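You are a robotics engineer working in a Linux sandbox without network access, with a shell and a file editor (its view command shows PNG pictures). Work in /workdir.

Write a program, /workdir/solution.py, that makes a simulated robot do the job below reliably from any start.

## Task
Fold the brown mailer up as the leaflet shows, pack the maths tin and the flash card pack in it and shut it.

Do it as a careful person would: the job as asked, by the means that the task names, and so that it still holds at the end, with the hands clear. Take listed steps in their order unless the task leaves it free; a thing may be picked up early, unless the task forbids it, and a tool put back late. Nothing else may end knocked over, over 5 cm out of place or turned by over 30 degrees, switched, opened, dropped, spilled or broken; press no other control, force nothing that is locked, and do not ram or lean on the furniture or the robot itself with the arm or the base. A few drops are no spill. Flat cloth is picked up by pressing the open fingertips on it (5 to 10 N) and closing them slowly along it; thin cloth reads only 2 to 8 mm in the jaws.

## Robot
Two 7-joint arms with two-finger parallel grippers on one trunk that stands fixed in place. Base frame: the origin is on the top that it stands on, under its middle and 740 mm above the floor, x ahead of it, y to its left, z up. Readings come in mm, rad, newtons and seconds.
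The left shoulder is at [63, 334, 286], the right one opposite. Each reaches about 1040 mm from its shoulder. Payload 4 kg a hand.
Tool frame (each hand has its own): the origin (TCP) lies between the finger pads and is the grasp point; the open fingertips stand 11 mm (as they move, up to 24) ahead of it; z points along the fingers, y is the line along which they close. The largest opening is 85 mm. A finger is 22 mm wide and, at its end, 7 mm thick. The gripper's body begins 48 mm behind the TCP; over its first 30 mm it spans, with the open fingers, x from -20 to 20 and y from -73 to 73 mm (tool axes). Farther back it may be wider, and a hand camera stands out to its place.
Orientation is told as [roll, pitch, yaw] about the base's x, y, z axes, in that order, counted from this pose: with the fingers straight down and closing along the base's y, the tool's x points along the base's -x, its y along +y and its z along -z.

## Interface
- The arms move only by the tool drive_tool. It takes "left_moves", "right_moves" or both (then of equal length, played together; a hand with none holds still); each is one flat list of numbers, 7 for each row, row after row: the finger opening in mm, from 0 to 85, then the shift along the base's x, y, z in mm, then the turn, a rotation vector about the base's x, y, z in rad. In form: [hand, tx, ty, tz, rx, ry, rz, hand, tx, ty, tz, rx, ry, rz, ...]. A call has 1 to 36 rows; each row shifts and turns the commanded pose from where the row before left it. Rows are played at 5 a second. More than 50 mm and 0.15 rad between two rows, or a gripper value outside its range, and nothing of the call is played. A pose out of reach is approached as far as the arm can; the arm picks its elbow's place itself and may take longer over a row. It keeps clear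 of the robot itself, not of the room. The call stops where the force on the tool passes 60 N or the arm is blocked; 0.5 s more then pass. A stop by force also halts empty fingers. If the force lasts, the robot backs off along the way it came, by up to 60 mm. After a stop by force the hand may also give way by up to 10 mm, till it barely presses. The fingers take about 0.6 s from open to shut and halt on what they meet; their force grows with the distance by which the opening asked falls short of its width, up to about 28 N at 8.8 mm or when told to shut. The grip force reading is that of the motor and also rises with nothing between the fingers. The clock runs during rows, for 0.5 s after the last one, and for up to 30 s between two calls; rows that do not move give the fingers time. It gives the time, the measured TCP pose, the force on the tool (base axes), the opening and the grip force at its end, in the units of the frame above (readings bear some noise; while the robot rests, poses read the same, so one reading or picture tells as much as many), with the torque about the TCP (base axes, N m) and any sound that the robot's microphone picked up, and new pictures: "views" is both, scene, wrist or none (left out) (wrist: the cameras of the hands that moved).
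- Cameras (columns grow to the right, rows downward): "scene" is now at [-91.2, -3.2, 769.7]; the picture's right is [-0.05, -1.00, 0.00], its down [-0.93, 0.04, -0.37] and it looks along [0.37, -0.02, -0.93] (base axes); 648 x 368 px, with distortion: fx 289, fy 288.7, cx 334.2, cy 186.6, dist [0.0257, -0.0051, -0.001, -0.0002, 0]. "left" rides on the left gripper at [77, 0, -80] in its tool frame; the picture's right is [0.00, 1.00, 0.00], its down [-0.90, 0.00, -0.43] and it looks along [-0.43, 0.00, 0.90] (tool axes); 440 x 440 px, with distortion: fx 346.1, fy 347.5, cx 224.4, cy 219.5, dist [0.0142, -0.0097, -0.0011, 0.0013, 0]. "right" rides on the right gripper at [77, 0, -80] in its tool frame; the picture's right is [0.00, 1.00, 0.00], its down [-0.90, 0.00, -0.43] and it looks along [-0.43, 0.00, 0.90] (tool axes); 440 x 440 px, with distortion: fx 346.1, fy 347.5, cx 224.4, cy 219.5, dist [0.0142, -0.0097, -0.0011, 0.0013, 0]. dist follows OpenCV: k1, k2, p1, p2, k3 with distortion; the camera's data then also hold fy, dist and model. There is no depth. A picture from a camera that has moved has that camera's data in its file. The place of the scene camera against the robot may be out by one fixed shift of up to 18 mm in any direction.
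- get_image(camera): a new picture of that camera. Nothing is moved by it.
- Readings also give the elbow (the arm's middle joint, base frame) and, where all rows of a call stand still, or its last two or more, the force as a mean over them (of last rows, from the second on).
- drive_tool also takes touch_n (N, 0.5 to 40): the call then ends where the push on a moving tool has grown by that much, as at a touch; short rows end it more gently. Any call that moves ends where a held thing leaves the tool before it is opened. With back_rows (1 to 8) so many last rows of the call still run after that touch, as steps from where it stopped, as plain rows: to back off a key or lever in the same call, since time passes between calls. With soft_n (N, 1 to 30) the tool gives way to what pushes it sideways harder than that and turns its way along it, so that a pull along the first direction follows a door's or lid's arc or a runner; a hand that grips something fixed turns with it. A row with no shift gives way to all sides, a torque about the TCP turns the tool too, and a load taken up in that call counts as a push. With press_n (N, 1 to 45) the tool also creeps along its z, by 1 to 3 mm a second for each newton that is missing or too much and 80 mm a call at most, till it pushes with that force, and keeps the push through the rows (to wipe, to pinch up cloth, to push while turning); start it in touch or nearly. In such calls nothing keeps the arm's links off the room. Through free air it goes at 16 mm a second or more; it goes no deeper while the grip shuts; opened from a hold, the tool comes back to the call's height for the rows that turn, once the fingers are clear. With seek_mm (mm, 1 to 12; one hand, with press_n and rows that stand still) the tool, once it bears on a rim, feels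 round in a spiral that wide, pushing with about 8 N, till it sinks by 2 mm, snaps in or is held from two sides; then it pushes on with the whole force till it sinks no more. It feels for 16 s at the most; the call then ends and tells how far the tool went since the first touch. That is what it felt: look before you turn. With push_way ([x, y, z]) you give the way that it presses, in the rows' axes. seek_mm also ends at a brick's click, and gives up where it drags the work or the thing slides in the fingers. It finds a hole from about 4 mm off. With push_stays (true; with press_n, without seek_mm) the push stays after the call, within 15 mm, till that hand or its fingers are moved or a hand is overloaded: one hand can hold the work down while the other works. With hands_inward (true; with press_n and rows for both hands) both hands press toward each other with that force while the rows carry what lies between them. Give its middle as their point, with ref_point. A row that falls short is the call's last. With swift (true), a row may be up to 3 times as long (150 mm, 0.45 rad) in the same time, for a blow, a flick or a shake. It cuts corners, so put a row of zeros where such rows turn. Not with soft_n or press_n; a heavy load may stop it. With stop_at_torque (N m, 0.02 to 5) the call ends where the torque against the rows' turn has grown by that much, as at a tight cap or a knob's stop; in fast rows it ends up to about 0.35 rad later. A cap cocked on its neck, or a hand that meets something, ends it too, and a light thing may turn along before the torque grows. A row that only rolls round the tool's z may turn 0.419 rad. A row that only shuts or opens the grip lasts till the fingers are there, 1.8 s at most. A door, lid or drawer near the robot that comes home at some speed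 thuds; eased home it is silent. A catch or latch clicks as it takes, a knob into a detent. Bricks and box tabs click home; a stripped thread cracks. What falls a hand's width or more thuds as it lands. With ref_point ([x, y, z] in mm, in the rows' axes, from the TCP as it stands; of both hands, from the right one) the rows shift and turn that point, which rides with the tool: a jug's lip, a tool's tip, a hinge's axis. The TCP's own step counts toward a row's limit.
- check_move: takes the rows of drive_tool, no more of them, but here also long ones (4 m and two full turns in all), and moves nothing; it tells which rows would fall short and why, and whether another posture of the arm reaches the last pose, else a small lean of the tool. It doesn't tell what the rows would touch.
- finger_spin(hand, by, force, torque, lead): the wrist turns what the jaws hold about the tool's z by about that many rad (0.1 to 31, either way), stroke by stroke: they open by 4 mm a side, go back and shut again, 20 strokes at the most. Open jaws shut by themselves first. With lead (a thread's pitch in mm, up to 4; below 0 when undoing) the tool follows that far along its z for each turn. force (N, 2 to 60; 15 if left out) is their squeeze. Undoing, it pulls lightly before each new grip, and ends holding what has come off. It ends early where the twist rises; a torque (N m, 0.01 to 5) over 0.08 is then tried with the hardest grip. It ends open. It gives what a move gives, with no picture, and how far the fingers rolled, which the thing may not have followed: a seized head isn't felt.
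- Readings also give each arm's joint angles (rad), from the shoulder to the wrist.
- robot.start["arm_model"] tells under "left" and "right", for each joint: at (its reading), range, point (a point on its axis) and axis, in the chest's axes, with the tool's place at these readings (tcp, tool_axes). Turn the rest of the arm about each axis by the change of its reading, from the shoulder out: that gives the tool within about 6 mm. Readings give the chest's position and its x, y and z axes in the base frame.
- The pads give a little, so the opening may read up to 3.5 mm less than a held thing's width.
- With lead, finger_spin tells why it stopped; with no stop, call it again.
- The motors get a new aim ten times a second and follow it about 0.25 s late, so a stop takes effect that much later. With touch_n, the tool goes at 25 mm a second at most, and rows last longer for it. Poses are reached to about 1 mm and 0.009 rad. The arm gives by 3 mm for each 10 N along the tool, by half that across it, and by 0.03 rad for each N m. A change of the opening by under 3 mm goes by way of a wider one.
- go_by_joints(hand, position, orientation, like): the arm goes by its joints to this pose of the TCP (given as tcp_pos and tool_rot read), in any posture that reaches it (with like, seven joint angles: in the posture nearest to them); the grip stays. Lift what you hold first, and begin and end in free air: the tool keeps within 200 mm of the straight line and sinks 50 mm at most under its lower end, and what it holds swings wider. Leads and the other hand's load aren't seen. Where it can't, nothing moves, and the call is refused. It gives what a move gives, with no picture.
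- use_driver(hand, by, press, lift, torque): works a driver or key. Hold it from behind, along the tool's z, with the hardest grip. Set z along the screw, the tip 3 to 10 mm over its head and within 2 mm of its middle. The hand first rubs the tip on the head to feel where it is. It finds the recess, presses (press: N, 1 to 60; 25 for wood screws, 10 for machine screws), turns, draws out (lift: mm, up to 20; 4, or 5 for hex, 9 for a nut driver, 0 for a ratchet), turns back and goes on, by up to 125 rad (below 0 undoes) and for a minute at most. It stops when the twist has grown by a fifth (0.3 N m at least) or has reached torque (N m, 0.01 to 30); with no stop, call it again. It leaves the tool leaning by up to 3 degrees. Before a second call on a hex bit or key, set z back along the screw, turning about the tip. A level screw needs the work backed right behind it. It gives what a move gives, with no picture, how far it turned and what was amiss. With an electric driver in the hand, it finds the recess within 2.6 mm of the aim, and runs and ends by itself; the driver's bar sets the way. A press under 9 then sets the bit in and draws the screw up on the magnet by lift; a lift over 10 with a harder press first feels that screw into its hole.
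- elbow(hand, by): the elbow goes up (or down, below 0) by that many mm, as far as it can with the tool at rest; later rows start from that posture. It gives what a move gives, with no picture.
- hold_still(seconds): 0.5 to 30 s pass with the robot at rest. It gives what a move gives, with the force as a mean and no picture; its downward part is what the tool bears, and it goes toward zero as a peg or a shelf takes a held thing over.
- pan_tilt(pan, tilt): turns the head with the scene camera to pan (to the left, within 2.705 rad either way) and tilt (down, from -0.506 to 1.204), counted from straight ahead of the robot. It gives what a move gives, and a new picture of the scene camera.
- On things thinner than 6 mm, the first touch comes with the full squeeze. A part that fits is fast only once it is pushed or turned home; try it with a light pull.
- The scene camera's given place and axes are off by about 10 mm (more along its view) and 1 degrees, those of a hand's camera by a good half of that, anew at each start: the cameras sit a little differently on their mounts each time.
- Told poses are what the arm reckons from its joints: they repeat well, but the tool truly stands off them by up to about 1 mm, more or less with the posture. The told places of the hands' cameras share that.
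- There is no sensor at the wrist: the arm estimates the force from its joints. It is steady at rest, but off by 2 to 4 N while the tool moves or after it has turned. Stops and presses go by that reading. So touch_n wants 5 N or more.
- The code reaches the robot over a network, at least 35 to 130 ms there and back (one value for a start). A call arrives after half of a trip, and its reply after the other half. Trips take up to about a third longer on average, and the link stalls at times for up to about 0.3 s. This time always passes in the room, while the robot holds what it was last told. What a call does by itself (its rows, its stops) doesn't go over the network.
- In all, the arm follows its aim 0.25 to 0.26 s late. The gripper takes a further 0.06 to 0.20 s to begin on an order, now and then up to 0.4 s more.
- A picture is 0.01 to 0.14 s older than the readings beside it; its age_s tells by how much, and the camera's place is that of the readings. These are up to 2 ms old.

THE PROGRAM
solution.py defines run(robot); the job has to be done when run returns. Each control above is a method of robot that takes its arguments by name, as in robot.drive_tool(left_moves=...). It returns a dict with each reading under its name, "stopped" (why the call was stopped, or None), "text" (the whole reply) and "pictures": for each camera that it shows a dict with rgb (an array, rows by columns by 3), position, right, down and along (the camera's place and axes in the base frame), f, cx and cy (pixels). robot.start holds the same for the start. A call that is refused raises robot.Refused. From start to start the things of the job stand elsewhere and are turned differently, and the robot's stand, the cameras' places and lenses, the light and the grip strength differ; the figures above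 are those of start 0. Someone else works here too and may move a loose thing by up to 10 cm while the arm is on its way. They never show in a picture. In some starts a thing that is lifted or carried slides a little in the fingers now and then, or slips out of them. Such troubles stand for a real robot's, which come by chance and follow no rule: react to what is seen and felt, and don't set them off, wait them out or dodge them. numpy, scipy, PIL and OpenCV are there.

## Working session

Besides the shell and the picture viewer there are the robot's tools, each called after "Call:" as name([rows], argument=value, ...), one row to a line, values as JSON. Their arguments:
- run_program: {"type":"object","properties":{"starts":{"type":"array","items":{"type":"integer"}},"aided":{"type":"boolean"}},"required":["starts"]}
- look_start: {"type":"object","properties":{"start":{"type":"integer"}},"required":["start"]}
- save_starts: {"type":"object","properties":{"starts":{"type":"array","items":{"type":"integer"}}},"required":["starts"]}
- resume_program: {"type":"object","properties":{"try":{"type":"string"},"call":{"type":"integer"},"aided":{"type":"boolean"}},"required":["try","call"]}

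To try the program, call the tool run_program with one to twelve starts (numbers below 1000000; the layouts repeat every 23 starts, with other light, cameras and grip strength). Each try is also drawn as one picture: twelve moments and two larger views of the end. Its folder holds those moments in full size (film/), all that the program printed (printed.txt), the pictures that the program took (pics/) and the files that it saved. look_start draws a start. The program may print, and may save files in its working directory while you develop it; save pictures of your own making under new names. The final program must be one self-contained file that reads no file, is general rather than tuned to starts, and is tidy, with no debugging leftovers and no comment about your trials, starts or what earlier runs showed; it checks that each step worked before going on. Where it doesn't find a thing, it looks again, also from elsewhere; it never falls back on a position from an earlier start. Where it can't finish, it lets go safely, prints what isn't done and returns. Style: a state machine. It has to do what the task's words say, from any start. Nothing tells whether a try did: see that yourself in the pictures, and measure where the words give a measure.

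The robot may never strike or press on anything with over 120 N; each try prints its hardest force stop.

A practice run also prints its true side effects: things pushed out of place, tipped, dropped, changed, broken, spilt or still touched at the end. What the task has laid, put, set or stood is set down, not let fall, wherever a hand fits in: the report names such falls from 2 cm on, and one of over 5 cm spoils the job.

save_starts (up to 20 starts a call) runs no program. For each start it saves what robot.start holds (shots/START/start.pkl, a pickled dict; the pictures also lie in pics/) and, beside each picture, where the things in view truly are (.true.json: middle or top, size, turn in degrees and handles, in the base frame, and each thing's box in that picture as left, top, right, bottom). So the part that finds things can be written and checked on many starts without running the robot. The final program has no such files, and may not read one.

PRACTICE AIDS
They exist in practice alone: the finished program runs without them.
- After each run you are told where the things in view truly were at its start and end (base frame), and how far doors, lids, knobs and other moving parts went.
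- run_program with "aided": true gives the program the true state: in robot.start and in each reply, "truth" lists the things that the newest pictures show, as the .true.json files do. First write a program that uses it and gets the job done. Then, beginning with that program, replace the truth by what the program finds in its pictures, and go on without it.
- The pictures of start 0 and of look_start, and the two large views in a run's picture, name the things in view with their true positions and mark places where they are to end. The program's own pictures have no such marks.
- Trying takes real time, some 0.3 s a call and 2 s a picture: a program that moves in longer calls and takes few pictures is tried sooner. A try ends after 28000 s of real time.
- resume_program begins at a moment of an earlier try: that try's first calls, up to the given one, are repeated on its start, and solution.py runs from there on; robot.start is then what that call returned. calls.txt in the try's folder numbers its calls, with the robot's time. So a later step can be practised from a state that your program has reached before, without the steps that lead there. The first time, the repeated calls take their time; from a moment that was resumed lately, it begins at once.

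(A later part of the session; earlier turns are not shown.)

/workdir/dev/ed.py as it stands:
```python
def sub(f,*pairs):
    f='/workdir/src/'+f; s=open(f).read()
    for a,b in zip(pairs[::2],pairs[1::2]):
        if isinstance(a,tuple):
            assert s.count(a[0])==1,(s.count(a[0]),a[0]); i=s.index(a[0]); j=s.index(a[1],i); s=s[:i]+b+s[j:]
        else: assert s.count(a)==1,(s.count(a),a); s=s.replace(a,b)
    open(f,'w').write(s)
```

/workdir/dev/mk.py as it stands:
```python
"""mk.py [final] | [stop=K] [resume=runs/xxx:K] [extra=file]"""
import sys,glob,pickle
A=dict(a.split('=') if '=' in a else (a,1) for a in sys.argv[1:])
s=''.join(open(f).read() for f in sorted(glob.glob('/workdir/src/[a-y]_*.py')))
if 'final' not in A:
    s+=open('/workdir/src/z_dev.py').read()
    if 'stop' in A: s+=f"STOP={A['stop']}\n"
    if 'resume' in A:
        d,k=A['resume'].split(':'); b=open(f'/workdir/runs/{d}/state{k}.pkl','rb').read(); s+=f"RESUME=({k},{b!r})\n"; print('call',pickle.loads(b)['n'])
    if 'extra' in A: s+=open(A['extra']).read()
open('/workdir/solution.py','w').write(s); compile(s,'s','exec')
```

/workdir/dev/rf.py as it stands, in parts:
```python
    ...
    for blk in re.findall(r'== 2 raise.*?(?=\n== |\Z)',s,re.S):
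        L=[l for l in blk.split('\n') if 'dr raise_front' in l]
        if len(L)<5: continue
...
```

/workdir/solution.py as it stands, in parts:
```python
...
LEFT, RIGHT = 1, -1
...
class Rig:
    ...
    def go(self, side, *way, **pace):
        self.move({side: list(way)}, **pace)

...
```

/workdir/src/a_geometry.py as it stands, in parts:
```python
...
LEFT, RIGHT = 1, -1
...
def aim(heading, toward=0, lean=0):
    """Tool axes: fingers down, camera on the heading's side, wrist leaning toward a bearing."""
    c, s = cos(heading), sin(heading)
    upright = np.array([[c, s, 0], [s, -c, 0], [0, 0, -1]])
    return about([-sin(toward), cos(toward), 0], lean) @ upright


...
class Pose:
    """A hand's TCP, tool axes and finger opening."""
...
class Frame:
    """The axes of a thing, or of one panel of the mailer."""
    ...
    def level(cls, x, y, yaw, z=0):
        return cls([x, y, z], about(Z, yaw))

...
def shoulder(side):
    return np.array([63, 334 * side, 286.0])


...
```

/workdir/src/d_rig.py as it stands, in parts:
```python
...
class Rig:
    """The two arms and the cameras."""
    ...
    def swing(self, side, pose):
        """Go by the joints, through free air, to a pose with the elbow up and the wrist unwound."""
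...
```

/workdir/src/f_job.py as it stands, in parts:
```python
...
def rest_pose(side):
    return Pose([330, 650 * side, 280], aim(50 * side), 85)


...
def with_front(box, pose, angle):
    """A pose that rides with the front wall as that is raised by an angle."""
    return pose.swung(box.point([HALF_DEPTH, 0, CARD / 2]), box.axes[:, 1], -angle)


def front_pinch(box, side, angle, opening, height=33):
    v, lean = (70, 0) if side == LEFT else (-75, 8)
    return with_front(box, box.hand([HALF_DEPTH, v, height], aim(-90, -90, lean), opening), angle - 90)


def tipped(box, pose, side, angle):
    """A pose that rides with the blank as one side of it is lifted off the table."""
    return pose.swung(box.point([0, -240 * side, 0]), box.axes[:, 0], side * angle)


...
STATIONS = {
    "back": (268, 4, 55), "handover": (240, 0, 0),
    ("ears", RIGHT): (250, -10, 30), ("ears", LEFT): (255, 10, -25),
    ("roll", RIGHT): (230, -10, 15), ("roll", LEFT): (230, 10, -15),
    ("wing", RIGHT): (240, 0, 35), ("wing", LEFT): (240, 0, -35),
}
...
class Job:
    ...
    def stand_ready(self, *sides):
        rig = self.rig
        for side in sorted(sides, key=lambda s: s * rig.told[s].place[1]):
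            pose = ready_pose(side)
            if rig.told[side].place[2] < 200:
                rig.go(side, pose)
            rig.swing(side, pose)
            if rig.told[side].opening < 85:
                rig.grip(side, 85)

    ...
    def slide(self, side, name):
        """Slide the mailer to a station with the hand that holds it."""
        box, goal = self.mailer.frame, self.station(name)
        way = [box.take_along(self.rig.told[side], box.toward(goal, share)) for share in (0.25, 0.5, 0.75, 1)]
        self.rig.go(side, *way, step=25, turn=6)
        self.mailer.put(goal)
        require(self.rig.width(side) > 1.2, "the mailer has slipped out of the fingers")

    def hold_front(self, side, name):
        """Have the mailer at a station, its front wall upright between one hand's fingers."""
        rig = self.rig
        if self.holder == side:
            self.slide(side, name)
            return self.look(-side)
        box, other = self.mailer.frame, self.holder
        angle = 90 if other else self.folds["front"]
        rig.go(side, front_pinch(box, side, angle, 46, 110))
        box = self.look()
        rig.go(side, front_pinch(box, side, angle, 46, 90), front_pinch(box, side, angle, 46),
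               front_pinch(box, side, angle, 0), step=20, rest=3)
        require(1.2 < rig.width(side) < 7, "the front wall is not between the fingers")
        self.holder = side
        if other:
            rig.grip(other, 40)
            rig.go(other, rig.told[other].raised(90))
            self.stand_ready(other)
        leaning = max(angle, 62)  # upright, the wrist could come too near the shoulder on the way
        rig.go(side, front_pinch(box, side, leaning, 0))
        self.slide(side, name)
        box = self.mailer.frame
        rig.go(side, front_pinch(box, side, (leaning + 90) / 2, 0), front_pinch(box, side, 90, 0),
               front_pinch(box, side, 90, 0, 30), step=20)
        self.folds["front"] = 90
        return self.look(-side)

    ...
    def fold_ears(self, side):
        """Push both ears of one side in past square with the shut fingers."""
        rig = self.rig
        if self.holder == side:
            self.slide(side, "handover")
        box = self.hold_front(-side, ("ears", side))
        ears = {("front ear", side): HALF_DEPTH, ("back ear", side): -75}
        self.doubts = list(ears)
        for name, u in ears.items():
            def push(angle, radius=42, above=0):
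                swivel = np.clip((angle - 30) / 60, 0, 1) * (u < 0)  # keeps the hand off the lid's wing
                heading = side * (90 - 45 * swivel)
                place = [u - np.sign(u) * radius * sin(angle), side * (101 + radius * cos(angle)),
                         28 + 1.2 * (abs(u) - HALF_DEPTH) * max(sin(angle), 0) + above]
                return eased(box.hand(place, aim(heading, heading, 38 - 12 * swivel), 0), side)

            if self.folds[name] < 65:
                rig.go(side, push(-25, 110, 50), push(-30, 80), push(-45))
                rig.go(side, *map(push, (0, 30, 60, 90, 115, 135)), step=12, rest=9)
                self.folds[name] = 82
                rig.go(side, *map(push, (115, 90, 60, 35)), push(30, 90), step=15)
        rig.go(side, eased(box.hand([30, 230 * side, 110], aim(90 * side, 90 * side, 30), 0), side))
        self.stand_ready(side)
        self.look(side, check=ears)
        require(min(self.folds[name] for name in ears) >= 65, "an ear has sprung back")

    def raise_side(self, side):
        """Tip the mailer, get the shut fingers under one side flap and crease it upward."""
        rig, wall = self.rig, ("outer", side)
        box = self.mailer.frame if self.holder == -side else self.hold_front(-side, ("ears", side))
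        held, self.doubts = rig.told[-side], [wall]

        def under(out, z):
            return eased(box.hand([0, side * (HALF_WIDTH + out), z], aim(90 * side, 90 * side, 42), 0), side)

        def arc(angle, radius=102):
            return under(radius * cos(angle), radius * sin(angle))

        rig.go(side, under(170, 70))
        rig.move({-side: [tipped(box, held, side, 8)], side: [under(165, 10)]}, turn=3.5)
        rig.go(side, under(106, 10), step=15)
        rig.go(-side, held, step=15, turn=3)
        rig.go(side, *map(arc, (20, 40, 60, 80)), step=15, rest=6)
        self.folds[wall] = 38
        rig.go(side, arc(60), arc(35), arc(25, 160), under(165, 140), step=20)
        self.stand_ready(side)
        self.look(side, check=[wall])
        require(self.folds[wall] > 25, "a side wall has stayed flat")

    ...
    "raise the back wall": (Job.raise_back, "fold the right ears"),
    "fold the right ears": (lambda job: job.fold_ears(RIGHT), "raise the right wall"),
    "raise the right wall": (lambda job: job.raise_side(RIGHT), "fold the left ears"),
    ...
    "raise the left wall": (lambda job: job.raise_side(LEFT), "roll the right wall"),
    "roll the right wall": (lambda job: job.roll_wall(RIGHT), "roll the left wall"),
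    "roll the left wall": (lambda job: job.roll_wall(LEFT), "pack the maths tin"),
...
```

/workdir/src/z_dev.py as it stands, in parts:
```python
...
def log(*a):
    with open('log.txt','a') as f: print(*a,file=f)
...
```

```bash
cd /workdir/dev; cat > x_leaf.py <<'E'

def run(robot):
    rig=Rig(robot)
    rig.swing(LEFT,rest_pose(LEFT))
    for i,y in enumerate((660,560,500)):
        try:
            rig.swing(LEFT,Pose([30,y+25,260],aim(10,10,75),85))
            cv2.imwrite(f'leaf{i}.png',robot.get_image(camera='left')['pictures']['left']['rgb'][...,::-1])
        except Exception as e: print(i,e)
E
python3 mk.py extra=x_leaf.py
```

```text
(no output)
```

Call:
run_program(starts=[18], aided=true)

```text
start 18: the program ran to its end; ended at 13 s after 7 calls; force stops 0; side effects: none; picture: runs/091_start18/film.png
truly, at the start (base frame, mm): brown mailer middle [162.0, 145.0, 2.0], turned 101.0 degrees; maths tin middle [93.0, -162.0, 9.0], turned 15.0 degrees; brown mailer inside top [159.0, 144.0, 3.0], turned 101.0 degrees; flash card pack middle [203.0, 611.0, 9.0], turned -95.0 degrees; brown mailer left front ear middle [282.0, 30.0, 2.0], turned to -0.0 degrees (shut 90.0, open 0.0); brown mailer front wall middle [259.0, 163.0, 2.0], turned to 0.0 degrees (shut 90.0, open 0.0); brown mailer left outer wall middle [188.0, 7.0, 2.0], turned to 0.0 degrees (shut 90.0, open 0.0); brown mailer left wall top middle [195.0, -27.0, 2.0], turned to 0.0 degrees (shut 90.0, open 0.0); brown mailer left inner wall middle [201.0, -61.0, 2.0], turned to 0.0 degrees (shut 90.0, open 0.0); brown mailer left back ear middle [92.0, -5.0, 2.0], turned to 0.0 degrees (shut 90.0, open 0.0); brown mailer right front ear middle [233.0, 295.0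, 2.0], turned to -0.0 degrees (shut 90.0, open 0.0); leaflet middle [-151.0, 559.0, 133.0], turned 101.0 degrees; brown mailer back wall middle [66.0, 127.0, 2.0], turned to -0.0 degrees (shut 90.0, open 0.0); brown mailer right outer wall middle [137.0, 283.0, 2.0], turned to 0.0 degrees (shut 90.0, open 0.0); brown mailer right inner wall middle [124.0, 351.0, 2.0], turned to 0.0 degrees (shut 90.0, open 0.0); brown mailer right wall top middle [130.0, 317.0, 2.0], turned to 0.0 degrees (shut 90.0, open 0.0)
truly, at the end (base frame, mm): brown mailer middle [162.0, 145.0, 2.0], turned 101.0 degrees; maths tin middle [93.0, -162.0, 9.0], turned 15.0 degrees; brown mailer inside top [159.0, 144.0, 3.0], turned 101.0 degrees; flash card pack middle [203.0, 611.0, 9.0], turned -95.0 degrees; leaflet middle [-151.0, 559.0, 133.0], turned 101.0 degrees; brown mailer left front ear middle [282.0, 30.0, 2.0], turned to -0.0 degrees (shut 90.0, open 0.0); brown mailer front wall middle [259.0, 163.0, 2.0], turned to 0.0 degrees (shut 90.0, open 0.0); brown mailer left outer wall middle [188.0, 7.0, 2.0], turned to 0.0 degrees (shut 90.0, open 0.0); brown mailer left wall top middle [195.0, -27.0, 2.0], turned to 0.0 degrees (shut 90.0, open 0.0); brown mailer left inner wall middle [201.0, -61.0, 2.0], turned to 0.0 degrees (shut 90.0, open 0.0); brown mailer right inner wall middle [124.0, 351.0, 2.0], turned to 0.0 degrees (shut 90.0, open 0.0); brown mailer right wall top middle [130.0, 317.0, 2.0], turned to 0.0 degrees (shut 90.0, open 0.0); brown mailer right outer wall middle [137.0, 283.0, 2.0], turned to 0.0 degrees (shut 90.0, open 0.0); brown mailer right back ear middle [43.0, 260.0, 2.0], turned to 0.0 degrees (shut 90.0, open 0.0); brown mailer left back ear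 middle [92.0, -5.0, 2.0], turned to 0.0 degrees (shut 90.0, open 0.0); brown mailer right front ear middle [233.0, 295.0, 2.0], turned to -0.0 degrees (shut 90.0, open 0.0)
truly, parts that move: brown mailer left front ear turns from 90 (shut) to 0 (open) degrees: -0 at the start, -0 to -0 on the way, -0 at the end; brown mailer front wall turns from 90 (shut) to 0 (open) degrees: 0 at the start, 0 to 0 on the way, 0 at the end; brown mailer left outer wall turns from 90 (shut) to 0 (open) degrees: 0 at the start, 0 to 0 on the way, 0 at the end; brown mailer left wall top turns from 90 (shut) to 0 (open) degrees: 0 at the start, 0 to 0 on the way, 0 at the end; brown mailer left inner wall turns from 90 (shut) to 0 (open) degrees: 0 at the start, 0 to 0 on the way, 0 at the end; brown mailer left back ear turns from 90 (shut) to 0 (open) degrees: 0 at the start, 0 to 0 on the way, 0 at the end; brown mailer right front ear turns from 90 (shut) to 0 (open) degrees: -0 at the start, -0 to -0 on the way, -0 at the end; brown mailer back wall turns from 90 (shut) to 0 (open) degrees: -0 at the start, -0 to -0 on the way, -0 at the end
```

```bash
cd /workdir/dev; python3 mk.py final; d=$(ls -d ../runs/*|sort -V|tail -1); python3 - <<E
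import cv2,glob,numpy as np
im=[cv2.resize(cv2.imread(f)[::-1,::-1],None,fx=1.5,fy=1.5,interpolation=cv2.INTER_CUBIC) for f in sorted(glob.glob('$d/leaf*.png'))[::-1]]
cv2.imwrite('/workdir/pics/a.png',np.clip(np.hstack(im[::2])*1.3,0,255).astype('uint8'))
E
```

```text
(no output)
```

View /workdir/pics/a.png

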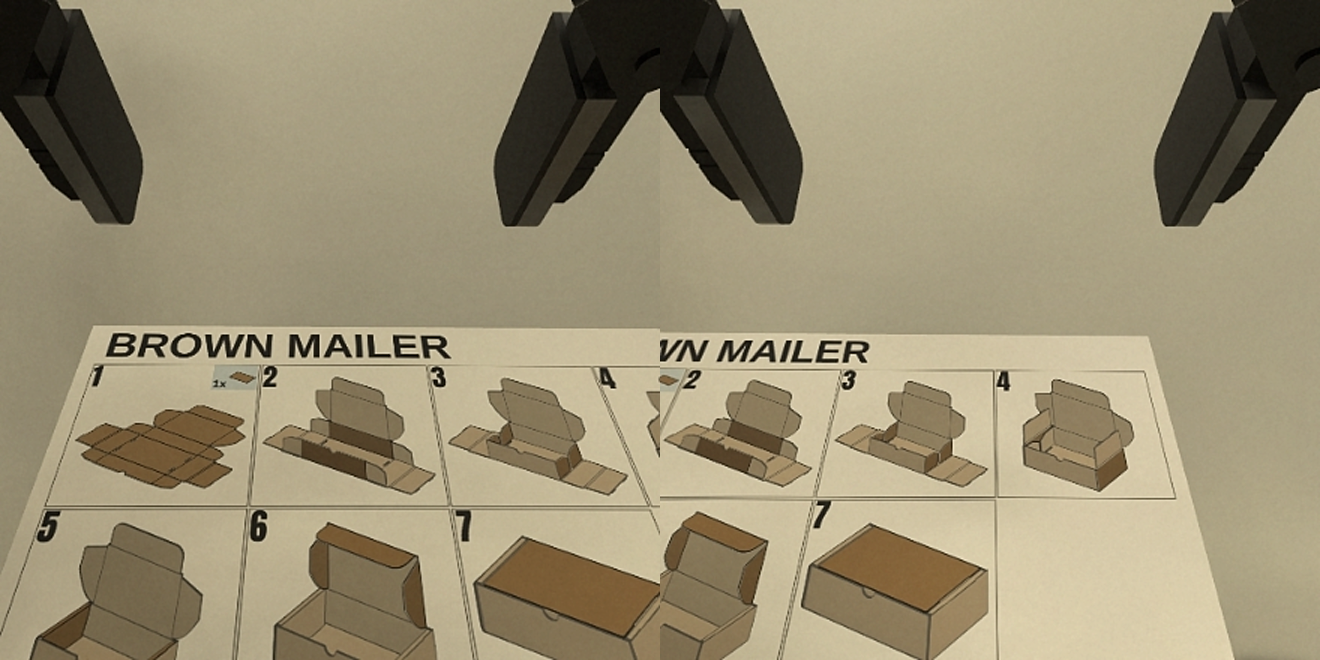

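```bash
cd /workdir/dev; cp ../src/f_job.py f_job_perside.py; cp ../solution.py final_v2.py; python3 - <<'E'
from ed import sub
sub('f_job.py',
'''        box, other = self.mailer.frame, self.holder
        angle = 90 if other else self.folds["front"]
        rig.go(side, front_pinch(box, side, angle, 46, 110))
''','''        other = self.holder
        if other:
            self.slide(other, "handover")
        angle = 90 if other else self.folds["front"]
        rig.go(side, front_pinch(self.mailer.frame, side, angle, 46, 110))
''',
'''        rig = self.rig
        if self.holder == side:
            self.slide(side, "handover")
        box = self.hold_front(-side, ("ears", side))
''','''        rig, box = self.rig, self.hold_front(-side, ("ears", side))
''',
'''        box = self.mailer.frame if self.holder == -side else self.hold_front(-side, ("ears", side))
''','''        box = self.hold_front(-side, ("ears", side))
''',
('''    "fold the right ears": (''','''    "roll the right wall": ('''),
'''    "fold the right ears": (lambda job: job.fold_ears(RIGHT), "fold the left ears"),
    "fold the left ears": (lambda job: job.fold_ears(LEFT), "raise the left wall"),
    "raise the left wall": (lambda job: job.raise_side(LEFT), "raise the right wall"),
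    "raise the right wall": (lambda job: job.raise_side(RIGHT), "roll the right wall"),
''')
E
python3 mk.py
```

```text
(no output)
```

Call:
run_program(starts=[69,78,87,71], aided=true)

```text
start 69: the program ran to its end; ended at 839 s after 459 calls; force stops 0; side effects: none; picture: runs/092_start69/film.png
truly, at the start (base frame, mm): brown mailer middle [183.0, -128.0, 2.0], turned 122.0 degrees; maths tin middle [247.0, -449.0, 9.0], turned -152.0 degrees; brown mailer inside top [179.0, -130.0, 3.0], turned 122.0 degrees; flash card pack middle [71.0, 168.0, 9.0], turned 109.0 degrees; brown mailer left front ear middle [336.0, -191.0, 2.0], turned to -0.0 degrees (shut 90.0, open 0.0); brown mailer front wall middle [266.0, -76.0, 2.0], turned to 0.0 degrees (shut 90.0, open 0.0); brown mailer left outer wall middle [257.0, -247.0, 2.0], turned to 0.0 degrees (shut 90.0, open 0.0); brown mailer left wall top middle [275.0, -276.0, 2.0], turned to 0.0 degrees (shut 90.0, open 0.0); brown mailer left inner wall middle [293.0, -305.0, 2.0], turned to 0.0 degrees (shut 90.0, open 0.0); brown mailer right front ear middle [193.0, 38.0, 2.0], turned to -0.0 degrees (shut 90.0, open 0.0); brown mailer left back ear middle [172.0, -294.0, 2.0], turned to 0.0 degrees (shut 90.0, open 0.0); brown mailer right outer wall middle [109.0, -9.0, 2.0], turned to 0.0 degrees (shut 90.0, open 0.0)
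truly, at the end (base frame, mm): brown mailer middle [235.0, -4.0, 2.0], turned 54.0 degrees; brown mailer right wall top middle [297.0, 82.0, 65.0], turned to 90.7 degrees (shut 90.0, open 0.0); brown mailer right outer wall middle [299.0, 84.0, 33.0], turned to 89.5 degrees (shut 90.0, open 0.0); brown mailer right inner wall middle [295.0, 78.0, 33.0], turned to 88.7 degrees (shut 90.0, open 0.0); brown mailer right lid wing middle [288.0, 72.0, 43.0], turned to 103.2 degrees (shut 90.0, open 0.0); brown mailer right front ear middle [329.0, 58.0, 34.0], turned to 89.5 degrees (shut 90.0, open 0.0); brown mailer front wall middle [292.0, -44.0, 33.0], turned to 84.8 degrees (shut 90.0, open 0.0); brown mailer tuck flap middle [286.0, -40.0, 39.0], turned to 87.5 degrees (shut 90.0, open 0.0); brown mailer left front ear middle [206.0, -112.0, 34.0], turned to 89.5 degrees (shut 90.0, open 0.0); brown mailer left wall top middle [174.0, -89.0, 65.0], turned to 90.7 degrees (shut 90.0, open 0.0); brown mailer left lid wing middle [180.0, -78.0, 43.0], turned to 101.3 degrees (shut 90.0, open 0.0); brown mailer lid middle [232.0, -2.0, 66.0], turned to 91.0 degrees (shut 90.0, open 0.0); brown mailer left inner wall middle [176.0, -86.0, 33.0], turned to 88.6 degrees (shut 90.0, open 0.0); brown mailer left outer wall middle [172.0, -92.0, 33.0], turned to 89.5 degrees (shut 90.0, open 0.0); brown mailer back wall middle [181.0, 36.0, 33.0], turned to 88.0 degrees (shut 90.0, open 0.0)
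truly, parts that move: brown mailer left front ear turns from 90 (shut) to 0 (open) degrees: -0 at the start, -0 to 151.1 on the way, 89.5 at the end; brown mailer front wall turns from 90 (shut) to 0 (open) degrees: 0 at the start, 0 to 90.1 on the way, 84.8 at the end; brown mailer left outer wall turns from 90 (shut) to 0 (open) degrees: 0 at the start, 0 to 90.4 on the way, 89.5 at the end; brown mailer left wall top turns from 90 (shut) to 0 (open) degrees: 0 at the start, 0 to 99.1 on the way, 90.7 at the end; brown mailer left inner wall turns from 90 (shut) to 0 (open) degrees: 0 at the start, 0 to 109.2 on the way, 88.6 at the end; brown mailer right front ear turns from 90 (shut) to 0 (open) degrees: -0 at the start, -0 to 152.6 on the way, 89.5 at the end; brown mailer left back ear turns from 90 (shut) to 0 (open) degrees: 0 at the start, 0 to 141.4 on the way, 89.6 at the end; brown mailer right outer wall turns from 90 (shut) to 0 (open) degrees: 0 at the start, 0 to 90.4 on the way, 89.5 at the end
Could not make room: stopped in row 11 (left hand): the held thing left the tool; the commanded pose is now the measured one
Could not pack the maths tin: stopped in row 7 (right hand): the held thing left the tool; the commanded pose is now the measured one
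Could not pack the flash cards: stopped in row 24 (left hand): the held thing left the tool; the commanded pose is now the measured one
The mailer is folded, packed and shut.

start 78: the program ran to its end; ended at 978 s after 544 calls; force stops 0; side effects: none; picture: runs/092_start78/film.png
truly, at the start (base frame, mm): brown mailer middle [167.0, -82.0, 2.0], turned 101.0 degrees; maths tin middle [177.0, -522.0, 9.0], turned 64.0 degrees; brown mailer inside top [163.0, -82.0, 3.0], turned 101.0 degrees; flash card pack middle [74.0, 208.0, 9.0], turned -142.0 degrees; brown mailer front wall middle [263.0, -63.0, 2.0], turned to 0.0 degrees (shut 90.0, open 0.0); brown mailer left front ear middle [288.0, -195.0, 2.0], turned to -0.0 degrees (shut 90.0, open 0.0); brown mailer right front ear middle [236.0, 69.0, 2.0], turned to -0.0 degrees (shut 90.0, open 0.0)
truly, at the end (base frame, mm): brown mailer middle [221.0, -3.0, 2.0], turned 52.0 degrees; brown mailer right wall top middle [286.0, 80.0, 65.0], turned to 89.3 degrees (shut 90.0, open 0.0); brown mailer right outer wall middle [288.0, 83.0, 33.0], turned to 89.5 degrees (shut 90.0, open 0.0); brown mailer right inner wall middle [283.0, 77.0, 34.0], turned to 90.0 degrees (shut 90.0, open 0.0); brown mailer right front ear middle [317.0, 56.0, 34.0], turned to 89.5 degrees (shut 90.0, open 0.0); brown mailer right lid wing middle [276.0, 71.0, 43.0], turned to 103.2 degrees (shut 90.0, open 0.0); brown mailer front wall middle [276.0, -46.0, 33.0], turned to 84.6 degrees (shut 90.0, open 0.0); brown mailer tuck flap middle [270.0, -41.0, 38.0], turned to 87.2 degrees (shut 90.0, open 0.0); brown mailer left front ear middle [188.0, -110.0, 34.0], turned to 89.5 degrees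 (shut 90.0, open 0.0); brown mailer left wall top middle [156.0, -86.0, 65.0], turned to 88.9 degrees (shut 90.0, open 0.0); brown mailer lid middle [218.0, -1.0, 66.0], turned to 91.3 degrees (shut 90.0, open 0.0); brown mailer left lid wing middle [163.0, -75.0, 42.0], turned to 101.2 degrees (shut 90.0, open 0.0); brown mailer left inner wall middle [159.0, -83.0, 34.0], turned to 90.5 degrees (shut 90.0, open 0.0); brown mailer left outer wall middle [154.0, -89.0, 33.0], turned to 89.5 degrees (shut 90.0, open 0.0); brown mailer back wall middle [168.0, 39.0, 33.0], turned to 87.8 degrees (shut 90.0, open 0.0)
truly, parts that move: brown mailer front wall turns from 90 (shut) to 0 (open) degrees: 0 at the start, 0 to 90.3 on the way, 84.6 at the end; brown mailer left front ear turns from 90 (shut) to 0 (open) degrees: -0 at the start, -0 to 150.1 on the way, 89.5 at the end; brown mailer right front ear turns from 90 (shut) to 0 (open) degrees: -0 at the start, -0 to 153 on the way, 89.5 at the end; brown mailer right outer wall turns from 90 (shut) to 0 (open) degrees: 0 at the start, -0.1 to 90.4 on the way, 89.5 at the end; brown mailer right wall top turns from 90 (shut) to 0 (open) degrees: 0 at the start, 0 to 93.7 on the way, 89.3 at the end; brown mailer right inner wall turns from 90 (shut) to 0 (open) degrees: 0 at the start, 0 to 106.2 on the way, 90 at the end; brown mailer right back ear turns from 90 (shut) to 0 (open) degrees: 0 at the start, 0 to 145.1 on the way, 89.6 at the end; brown mailer back wall turns from 90 (shut) to 0 (open) degrees: -0 at the start, -0 to 130.8 on the way, 87.8 at the end
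Could not raise the front wall: the front wall has not come up
Could not raise the front wall: the front wall has not come up
Could not raise the left wall: a pose is out of reach
Could not pack the maths tin: stopped in row 8 (right hand): the held thing left the tool; the commanded pose is now the measured one
Could not pack the maths tin: stopped in row 7 (right hand): the held thing left the tool; the commanded pose is now the measured one
Could not pack the maths tin: the maths tin is not under the hand
The mailer is folded, packed and shut.

start 87: the program ran to its end; ended at 691 s after 348 calls; force stops 0; side effects: none; picture: runs/092_start87/film.png
truly, at the start (base frame, mm): brown mailer middle [162.0, 145.0, 2.0], turned 101.0 degrees; maths tin middle [93.0, -162.0, 9.0], turned 15.0 degrees; brown mailer inside top [159.0, 144.0, 3.0], turned 101.0 degrees; flash card pack middle [203.0, 611.0, 9.0], turned -95.0 degrees; brown mailer left front ear middle [282.0, 30.0, 2.0], turned to -0.0 degrees (shut 90.0, open 0.0); brown mailer left wall top middle [195.0, -27.0, 2.0], turned to 0.0 degrees (shut 90.0, open 0.0); brown mailer left inner wall middle [201.0, -61.0, 2.0], turned to 0.0 degrees (shut 90.0, open 0.0); brown mailer left outer wall middle [188.0, 7.0, 2.0], turned to 0.0 degrees (shut 90.0, open 0.0); brown mailer front wall middle [259.0, 163.0, 2.0], turned to 0.0 degrees (shut 90.0, open 0.0); brown mailer left back ear middle [92.0, -5.0, 2.0], turned to 0.0 degrees (shut 90.0, open 0.0); leaflet middle [-151.0, 559.0, 133.0], turned 101.0 degrees; brown mailer right front ear middle [233.0, 295.0, 2.0], turned to -0.0 degrees (shut 90.0, open 0.0); brown mailer back wall middle [66.0, 127.0, 2.0], turned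 to -0.0 degrees (shut 90.0, open 0.0); brown mailer right inner wall middle [124.0, 351.0, 2.0], turned to 0.0 degrees (shut 90.0, open 0.0)
truly, at the end (base frame, mm): brown mailer middle [215.0, 3.0, 2.0], turned 53.0 degrees; brown mailer right wall top middle [278.0, 87.0, 65.0], turned to 87.8 degrees (shut 90.0, open 0.0); brown mailer right outer wall middle [280.0, 90.0, 33.0], turned to 89.5 degrees (shut 90.0, open 0.0); brown mailer right front ear middle [310.0, 63.0, 34.0], turned to 89.5 degrees (shut 90.0, open 0.0); brown mailer right inner wall middle [276.0, 84.0, 34.0], turned to 91.5 degrees (shut 90.0, open 0.0); brown mailer right lid wing middle [269.0, 77.0, 42.0], turned to 103.2 degrees (shut 90.0, open 0.0); brown mailer front wall middle [270.0, -39.0, 33.0], turned to 84.6 degrees (shut 90.0, open 0.0); brown mailer tuck flap middle [265.0, -35.0, 38.0], turned to 87.2 degrees (shut 90.0, open 0.0); brown mailer left front ear middle [183.0, -105.0, 34.0], turned to 89.5 degrees (shut 90.0, open 0.0); brown mailer left wall top middle [152.0, -81.0, 65.0], turned to 89.8 degrees (shut 90.0, open 0.0); brown mailer lid middle [212.0, 5.0, 65.0], turned to 91.5 degrees (shut 90.0, open 0.0); brown mailer left lid wing middle [158.0, -69.0, 42.0], turned to 101.6 degrees (shut 90.0, open 0.0); brown mailer left inner wall middle [154.0, -78.0, 34.0], turned to 89.6 degrees (shut 90.0, open 0.0); brown mailer left outer wall middle [150.0, -84.0, 33.0], turned to 89.5 degrees (shut 90.0, open 0.0); brown mailer back wall middle [161.0, 44.0, 33.0], turned to 87.9 degrees (shut 90.0, open 0.0)
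truly, parts that move: brown mailer left front ear turns from 90 (shut) to 0 (open) degrees: -0 at the start, -0 to 152.2 on the way, 89.5 at the end; brown mailer left wall top turns from 90 (shut) to 0 (open) degrees: 0 at the start, 0 to 99.1 on the way, 89.8 at the end; brown mailer left inner wall turns from 90 (shut) to 0 (open) degrees: 0 at the start, 0 to 108.1 on the way, 89.6 at the end; brown mailer left outer wall turns from 90 (shut) to 0 (open) degrees: 0 at the start, -0.1 to 90.4 on the way, 89.5 at the end; brown mailer front wall turns from 90 (shut) to 0 (open) degrees: 0 at the start, 0 to 90.4 on the way, 84.6 at the end; brown mailer left back ear turns from 90 (shut) to 0 (open) degrees: 0 at the start, 0 to 144 on the way, 89.6 at the end; brown mailer right front ear turns from 90 (shut) to 0 (open) degrees: -0 at the start, -0 to 152.1 on the way, 89.5 at the end; brown mailer back wall turns from 90 (shut) to 0 (open) degrees: -0 at the start, -0 to 134 on the way, 87.9 at the end
The mailer is folded, packed and shut.

start 71: the program ran to its end; ended at 654 s after 337 calls; force stops 0; side effects: none; picture: runs/092_start71/film.png
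truly, at the start (base frame, mm): brown mailer middle [272.0, 168.0, 2.0], turned 78.0 degrees; maths tin middle [133.0, -154.0, 9.0], turned 113.0 degrees; brown mailer inside top [268.0, 169.0, 3.0], turned 78.0 degrees; flash card pack middle [221.0, 508.0, 9.0], turned 16.0 degrees; brown mailer left front ear middle [339.0, 16.0, 2.0], turned to -0.0 degrees (shut 90.0, open 0.0); brown mailer front wall middle [368.0, 148.0, 2.0], turned to 0.0 degrees (shut 90.0, open 0.0); brown mailer left outer wall middle [243.0, 31.0, 2.0], turned to 0.0 degrees (shut 90.0, open 0.0); brown mailer left wall top middle [236.0, -3.0, 2.0], turned to 0.0 degrees (shut 90.0, open 0.0); brown mailer left inner wall middle [229.0, -37.0, 2.0], turned to 0.0 degrees (shut 90.0, open 0.0); brown mailer left back ear middle [150.0, 56.0, 2.0], turned to 0.0 degrees (shut 90.0, open 0.0); brown mailer right front ear middle [394.0, 280.0, 2.0], turned to -0.0 degrees (shut 90.0, open 0.0); brown mailer right inner wall middle [315.0, 373.0, 2.0], turned to 0.0 degrees (shut 90.0, open 0.0); brown mailer back wall middle [176.0, 188.0, 2.0], turned to -0.0 degrees (shut 90.0, open 0.0); brown mailer right outer wall middle [301.0, 305.0, 2.0], turned to 0.0 degrees (shut 90.0, open 0.0); brown mailer right wall top middle [308.0, 339.0, 2.0], turned to 0.0 degrees (shut 90.0, open 0.0); brown mailer right back ear middle [205.0, 320.0, 2.0], turned to 0.0 degrees (shut 90.0, open 0.0)
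truly, at the end (base frame, mm): brown mailer middle [230.0, 2.0, 2.0], turned 54.0 degrees; brown mailer right wall top middle [292.0, 87.0, 64.0], turned to 91.4 degrees (shut 90.0, open 0.0); brown mailer right outer wall middle [294.0, 90.0, 33.0], turned to 89.5 degrees (shut 90.0, open 0.0); brown mailer right front ear middle [323.0, 64.0, 34.0], turned to 89.5 degrees (shut 90.0, open 0.0); brown mailer right inner wall middle [289.0, 84.0, 33.0], turned to 88.0 degrees (shut 90.0, open 0.0); brown mailer right lid wing middle [282.0, 77.0, 43.0], turned to 103.1 degrees (shut 90.0, open 0.0); brown mailer front wall middle [285.0, -39.0, 33.0], turned to 85.1 degrees (shut 90.0, open 0.0); brown mailer tuck flap middle [280.0, -35.0, 38.0], turned to 87.3 degrees (shut 90.0, open 0.0); brown mailer left front ear middle [199.0, -106.0, 34.0], turned to 89.5 degrees (shut 90.0, open 0.0); brown mailer left wall top middle [167.0, -83.0, 64.0], turned to 93.5 degrees (shut 90.0, open 0.0); brown mailer lid middle [226.0, 5.0, 66.0], turned to 91.3 degrees (shut 90.0, open 0.0); brown mailer left lid wing middle [173.0, -71.0, 42.0], turned to 101.4 degrees (shut 90.0, open 0.0); brown mailer left inner wall middle [170.0, -80.0, 33.0], turned to 85.9 degrees (shut 90.0, open 0.0); brown mailer left outer wall middle [165.0, -85.0, 33.0], turned to 89.6 degrees (shut 90.0, open 0.0); brown mailer back wall middle [175.0, 42.0, 33.0], turned to 87.8 degrees (shut 90.0, open 0.0)
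truly, parts that move: brown mailer left front ear turns from 90 (shut) to 0 (open) degrees: -0 at the start, -0 to 151.6 on the way, 89.5 at the end; brown mailer front wall turns from 90 (shut) to 0 (open) degrees: 0 at the start, 0 to 89.9 on the way, 85.1 at the end; brown mailer left outer wall turns from 90 (shut) to 0 (open) degrees: 0 at the start, 0 to 90.4 on the way, 89.6 at the end; brown mailer left wall top turns from 90 (shut) to 0 (open) degrees: 0 at the start, 0 to 98.8 on the way, 93.5 at the end; brown mailer left inner wall turns from 90 (shut) to 0 (open) degrees: 0 at the start, 0 to 110 on the way, 85.9 at the end; brown mailer left back ear turns from 90 (shut) to 0 (open) degrees: 0 at the start, -0.8 to 146.4 on the way, 89.6 at the end; brown mailer right front ear turns from 90 (shut) to 0 (open) degrees: -0 at the start, -0 to 152.9 on the way, 89.5 at the end; brown mailer right inner wall turns from 90 (shut) to 0 (open) degrees: 0 at the start, 0 to 109.3 on the way, 88 at the end
The mailer is folded, packed and shut.
```

```bash
cd /workdir; awk '/^== 2/{f=1} /^== 3/{f=0} f' runs/092_start78/log.txt | grep -v -E 'MOVED|stand_ready|let_go' | sed 's/ q [-0-9,]*//g; s/dr raise_front//' | cut -c1-110; awk '/^== 6/{f=1} /^== 7/{f=0} f' runs/092_start78/log.txt | grep -v -E 'MOVED|stand_ready|let_go' | cut -c1-200 | head -14
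```

```text
== 2 raise the front wall from call 39 t 92.8
44 LOOK 3 0.84 167,-83,11 err 0,-1,0
45 . 106.9 :1037 l p 154,-48,36 F 0,-2,0 w 0.0 
46 LOOK 1 0.98 167,-84,11 err 0,-2,0
47 . 109.0 :1040 l p 155,-50,28 F 0,5,22 w 0.0 
48 . 109.8 :1041 l p 155,-50,28 F -1,6,27 w 0.0 
49 . 112.3 :1042 r p 318,-66,100 F -5,-2,-1 w 60.0 
51 LOOK 2 0.83 167,-84,11 err 0,-2,0
52 . 114.1 :1045 r p 318,-66,26 F -6,-3,-1 w 60.0 
53 . 116.4 :1047 r p 308,-68,22 F 3,-3,0 w 59.7 
54 . 120.2 :1048 r p 311,-71,23 F 4,-2,-2 w 60.8 
55 . 121.6 :1051 r p 298,-70,36 F -4,-2,1 w 60.0 
56 . 127.6 :1052 r p 349,-61,125 F -5,-2,-1 w 60.0 
57 . 128.8 :1053 l p 155,-50,132 F 0,-2,0 w 0.0 
63 LOOK 3 0.87 163,-85,9 err 0,-1,-1
74 LOOK 3 0.90 163,-85,9 err 0,-1,-1
== 2 raise the front wall from call 74 t 148.7
77 LOOK 3 0.90 163,-85,9 err 0,-1,-1
78 . 154.1 :1037 l p 152,-52,35 F -1,-2,1 w 0.0 
79 LOOK 1 0.98 163,-86,9 err 0,-2,-1
80 . 156.1 :1040 l p 152,-52,28 F -1,5,25 w 0.0 
81 . 156.9 :1041 l p 152,-52,28 F -1,5,25 w 0.0 
82 . 160.3 :1042 r p 314,-73,100 F -6,-3,-1 w 60.4 
84 LOOK 2 0.90 163,-86,9 err 0,-2,-1
85 . 162.0 :1045 r p 314,-73,26 F -6,-1,0 w 60.4 
86 . 164.2 :1047 r p 304,-75,21 F 6,-2,0 w 60.0 
87 . 168.0 :1048 r p 307,-78,23 F 6,-3,-1 w 60.8 
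88 . 170.0 :1051 r p 293,-77,35 F -3,-2,0 w 60.4 
89 . 176.0 :1052 r p 345,-69,125 F -5,-1,0 w 60.4 
90 . 177.2 :1053 l p 153,-53,132 F 0,-1,0 w 0.0 
96 LOOK 3 0.88 159,-87,8 err 0,-1,0
107 LOOK 3 0.87 159,-87,8 err 0,-1,0
== 2 raise the front wall from call 107 t 196.9
110 LOOK 3 0.86 159,-87,8 err 0,-1,0
111 . 202.7 :1037 l p 149,-53,35 F -1,-2,0 w 0.0 
112 LOOK 1 0.99 159,-89,8 err 0,-3,0 front=5/4
113 . 204.7 :1040 l p 149,-53,28 F -1,5,22 w 0.0 
114 . 205.5 :1041 l p 149,-53,28 F -1,6,27 w 0.0 
115 . 208.7 :1042 r p 310,-79,100 F -6,-2,1 w 60.0 
117 LOOK 2 0.93 159,-89,8 err 0,-3,0
118 . 210.4 :1045 r p 311,-79,26 F -4,-2,0 w 60.0 
119 . 212.6 :1047 r p 300,-81,22 F 4,-2,-1 w 59.7 
120 . 216.4 :1048 r p 298,-84,23 F -1,0,-3 w 60.0 
121 . 217.8 :1051 r p 291,-84,34 F -2,-1,-3 w 60.0 
122 . 223.8 :1052 r p 342,-76,126 F -6,-1,0 w 60.0 
123 . 224.9 :1053 l p 150,-54,133 F 0,-2,0 w 0.0 
129 LOOK 3 0.90 159,-89,7 err 2,-1,0 front=46/44
== 6 raise the left wall from call 196 t 367.1
197 . 369.2 dr slide:934 r p 257,-88,58 F 0,1,10 w 2.9 q 58,25,12,139,-43,12,-120 
199 LOOK 2 0.78 233,11,-25 err 2,-1,0 front=90/90 back=63/63 feL=83/84 beL=82/79 feR=82/82 beR=84/78
200 . 371.1 dr raise_side:1142 l p 357,277,86 F 0,-3,2 w 0.0 q -24,42,-7,114,-30,59,-23 
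201 . 372.5 dr raise_side:1143 l p 355,272,26 F -1,-3,2 w 0.0 q -24,50,-7,115,-31,51,-19 r p 251,-96,73 F -4,0,0 w 2.9 q 33,22,-16,145,-67,-2,-94 
201 !! raise_side:1143 right hand out of reach, approached as far as the arm can: row 3 (row 3: joint 4 at its end (1 is at the shoulder); short by 3.0 mm and 0.017 rad)
214 LOOK 3 0.83 209,9,-29 err 1,-1,-1 front=49/50 back=63 feL=85/84 beL=84/79 feR=81/82 beR=82
== 6 raise the left wall from call 214 t 395.9
215 . 399.4 dr hold_front:948 r p 306,-133,99 F 0,1,1 w 46.4 q 5,40,-5,114,-33,61,-106 
216 LOOK 1 0.97 209,6,-28 err 1,-4,0 front=49/50 back=62/62 feL=83/84 beL=82 feR=83/82 beR=82/78
217 . 402.1 dr hold_front:950 r p 263,-111,43 F -1,0,-1 w 3.2 q 6,47,-9,121,-38,47,-100 
218 . 403.0 dr hold_front:959 r p 253,-107,51 F -3,0,2 w 2.9 q 14,37,-10,130,-42,32,-103 
219 . 404.4 dr slide:934 r p 280,-101,51 F -2,0,0 w 2.9 q 16,38,-7,123,-37,39,-105 
220 . 406.1 dr hold_front:962 r p 258,-89,58 F -4,-5,9 w 2.9 q 54,25,8,138,-34,10,-129 
```

```bash
cd /workdir/dev; cat x_scoop.py; python3 - <<'E'
exec(open('final_v2.py').read())
for side in (1,-1):
  for dx in (0,-25):
    x,y,yaw=STATIONS['ears',side]; box=Frame.level(x+dx,y,yaw); held=front_pinch(box,-side,90,0,30)
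    print(side,dx,[round(np.linalg.norm(p.wrist-shoulder(-side))) for p in (held,tipped(box,held,side,8),tipped(box,with_front(box,held,-6),side,8))])
for name in STATIONS:
  if name[0]=='wing': continue
  x,y,yaw=STATIONS[name]; box=Frame.level(x-25*(name!='back'),y,yaw)
  print(name,[round(np.linalg.norm(front_pinch(box,s,90,0,30).wrist-shoulder(s))) for s in (1,-1)])
E
cd ..; python3 - <<'E'
import glob,re,collections
M=collections.defaultdict(lambda:(0,''));R=collections.defaultdict(lambda:(0,''))
for f in glob.glob('runs/08[78]_*/log.txt')+glob.glob('runs/092_*/log.txt'):
    for l in open(f):
        w=l.split()
        if len(w)>5 and w[1]=='.' and w[3]=='dr':
            for h,q in re.findall(r'([lr]) p \S+ F \S+ w \S+ q (\S+)',l):
                q=[int(x) for x in q.split(',')]; k=(w[4].split(':')[0],h)
                M[k]=max(M[k],(q[3],f[5:17],w[4])); R[k]=max(R[k],(abs(q[6]),f[5:17],w[4]))
print([(k[1],v) for k,v in M.items() if v[0]>=141]); print([(k[1],v) for k,v in R.items() if v[0]>=160])
E
cd dev; python3 mk.py resume=092_start78:2 stop=2 extra=x_scoop.py
```

```text
rf0=Job.raise_front
def raise_front(self):
    rig=self.rig; go=rig.go; spy=rig.robot; n=[0]
    def go2(side,*way,**k):
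        if way[0].opening!=60 or k.get('step',40)>12: return go(side,*way,**k)
        for p in [way]:
            go(side,*p,**k); n[0]+=1
            if n[0]>14: continue
            spy.truth={}; r=spy.get_image(camera=HAND[side]); T=spy.truth; cv2.imwrite(f's{n[0]:02d}.png',r['pictures'][HAND[side]]['rgb'][...,::-1]); m=T.get('brown mailer')
            if m:
                B=Frame.level(*T['brown mailer inside']['top'][:2],m['yaw']-90) if 0 else Frame.level(*m['centre'][:2],m['yaw']-90); P=rig.measured(side)
                c=[B.local(P.tip+P.axes@[-11,33.5*side*f,0])-[HALF_DEPTH,0,0] for f in (1,-1)]
                log('SC',n[0],'front',T.get('brown mailer front wall',{}).get('now'),'box',m['centre'],m['yaw'],m['tilt'],'f1',c[0],'f2',c[1],'F',B.axes.T@rig.force(side),'H',B.axes.T@rig.force(-side),'w',rig.width(side))
    rig.go=go2
    try: rf0(self)
    finally: rig.go=go
STATES['raise the front wall']=(raise_front,STATES['raise the front wall'][1]); TRIES=1
1 0 [297, 255, 271]
1 -25 [281, 238, 252]
-1 0 [335, 292, 301]
-1 -25 [320, 277, 284]
back [310, 477]
handover [351, 314]
('ears', -1) [320, 384]
('ears', 1) [394, 281]
('roll', -1) [329, 335]
('roll', 1) [362, 283]
[('r', (142, '092_start87/', 'shift:1309')), ('r', (141, '087_start53/', 'raise_front:1039')), ('l', (144, '092_start69/', 'raise_back:1073')), ('r', (141, '092_start87/', 'raise_back:1098')), ('r', (142, '087_start55/', 'fold_ears:1122')), ('r', (145, '092_start87/', 'raise_side:1143')), ('l', (142, '092_start78/', 'fold_ears:1121')), ('l', (142, '092_start69/', 'let_go:913')), ('r', (145, '092_start78/', 'let_go:913')), ('l', (142, '092_start69/', 'shift:1312')), ('l', (141, '092_start87/', 'fold_wing:1397')), ('r', (141, '092_start87/', 'fold_wing:1397'))]
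[('l', (165, '087_start46/', 'raise_front:1051')), ('l', (167, '088_start61/', 'hold_ears_down:1195')), ('r', (160, '088_start65/', 'squeeze:1230')), ('r', (167, '088_start65/', 'press_wall:1201')), ('r', (160, '087_start54/', 'hold_ears_down:1191')), ('r', (164, '092_start78/', 'let_go:913'))]
call 39
```

Call:
resume_program(try="092_start78", call=39, aided=true)

```text
start 78: the program ran to its end; ended at 146 s after 34 calls; force stops 0; side effects: none; picture: runs/093_start78/film.png
truly, at the start (base frame, mm): brown mailer middle [167.0, -82.0, 2.0], turned 101.0 degrees; maths tin middle [177.0, -522.0, 9.0], turned 64.0 degrees; brown mailer inside top [163.0, -82.0, 3.0], turned 101.0 degrees; flash card pack middle [74.0, 208.0, 9.0], turned -142.0 degrees; brown mailer front wall middle [263.0, -63.0, 2.0], turned to 0.0 degrees (shut 90.0, open 0.0); brown mailer left front ear middle [288.0, -195.0, 2.0], turned to -0.0 degrees (shut 90.0, open 0.0); brown mailer right front ear middle [236.0, 69.0, 2.0], turned to -0.0 degrees (shut 90.0, open 0.0)
truly, at the end (base frame, mm): brown mailer middle [164.0, -83.0, 2.0], turned 100.0 degrees; maths tin middle [177.0, -522.0, 9.0], turned 64.0 degrees; brown mailer inside top [160.0, -84.0, 3.0], turned 100.0 degrees; flash card pack middle [240.0, 343.0, 9.0], turned -30.0 degrees; brown mailer left front ear middle [282.0, -200.0, 2.0], turned to 0.0 degrees (shut 90.0, open 0.0); brown mailer left inner wall middle [199.0, -289.0, 2.0], turned to -0.0 degrees (shut 90.0, open 0.0); brown mailer left wall top middle [194.0, -256.0, 2.0], turned to -0.0 degrees (shut 90.0, open 0.0); brown mailer left outer wall middle [188.0, -221.0, 2.0], turned to 0.0 degrees (shut 90.0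, open 0.0); brown mailer front wall middle [260.0, -67.0, 2.0], turned to 0.0 degrees (shut 90.0, open 0.0); brown mailer right front ear middle [236.0, 66.0, 2.0], turned to 0.0 degrees (shut 90.0, open 0.0); brown mailer right inner wall middle [128.0, 123.0, 2.0], turned to -0.0 degrees (shut 90.0, open 0.0); brown mailer left back ear middle [91.0, -233.0, 2.0], turned to 0.0 degrees (shut 90.0, open 0.0); brown mailer right wall top middle [134.0, 89.0, 2.0], turned to -0.0 degrees (shut 90.0, open 0.0); brown mailer right outer wall middle [140.0, 55.0, 2.0], turned to 0.1 degrees (shut 90.0, open 0.0)
truly, parts that move: brown mailer front wall turns from 90 (shut) to 0 (open) degrees: 0 at the start, 0 to 1.1 on the way, 0 at the end; brown mailer left front ear turns from 90 (shut) to 0 (open) degrees: -0 at the start, -0 to -0 on the way, 0 at the end; brown mailer right front ear turns from 90 (shut) to 0 (open) degrees: -0 at the start, -0 to -0 on the way, 0 at the end; brown mailer right outer wall turns from 90 (shut) to 0 (open) degrees: 0 at the start, 0 to 0.1 on the way, 0.1 at the end; brown mailer right wall top turns from 90 (shut) to 0 (open) degrees: 0 at the start, 0 to 0 on the way, -0 at the end; brown mailer right inner wall turns from 90 (shut) to 0 (open) degrees: 0 at the start, 0 to 0 on the way, -0 at the end; brown mailer right back ear turns from 90 (shut) to 0 (open) degrees: 0 at the start, 0 to 0 on the way, 0 at the end; brown mailer back wall turns from 90 (shut) to 0 (open) degrees: -0 at the start, -0 to -0 on the way, 0 at the end
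Could not raise the front wall: the front wall has not come up
Not done: raise the front wall, raise the back wall, fold the right ears, fold the left ears, raise the left wall, raise the right wall, roll the right wall, roll the left wall, pack the maths tin, pack the flash cards, fold the right wing, fold the left wing and the tuck flap, shut the lid
```

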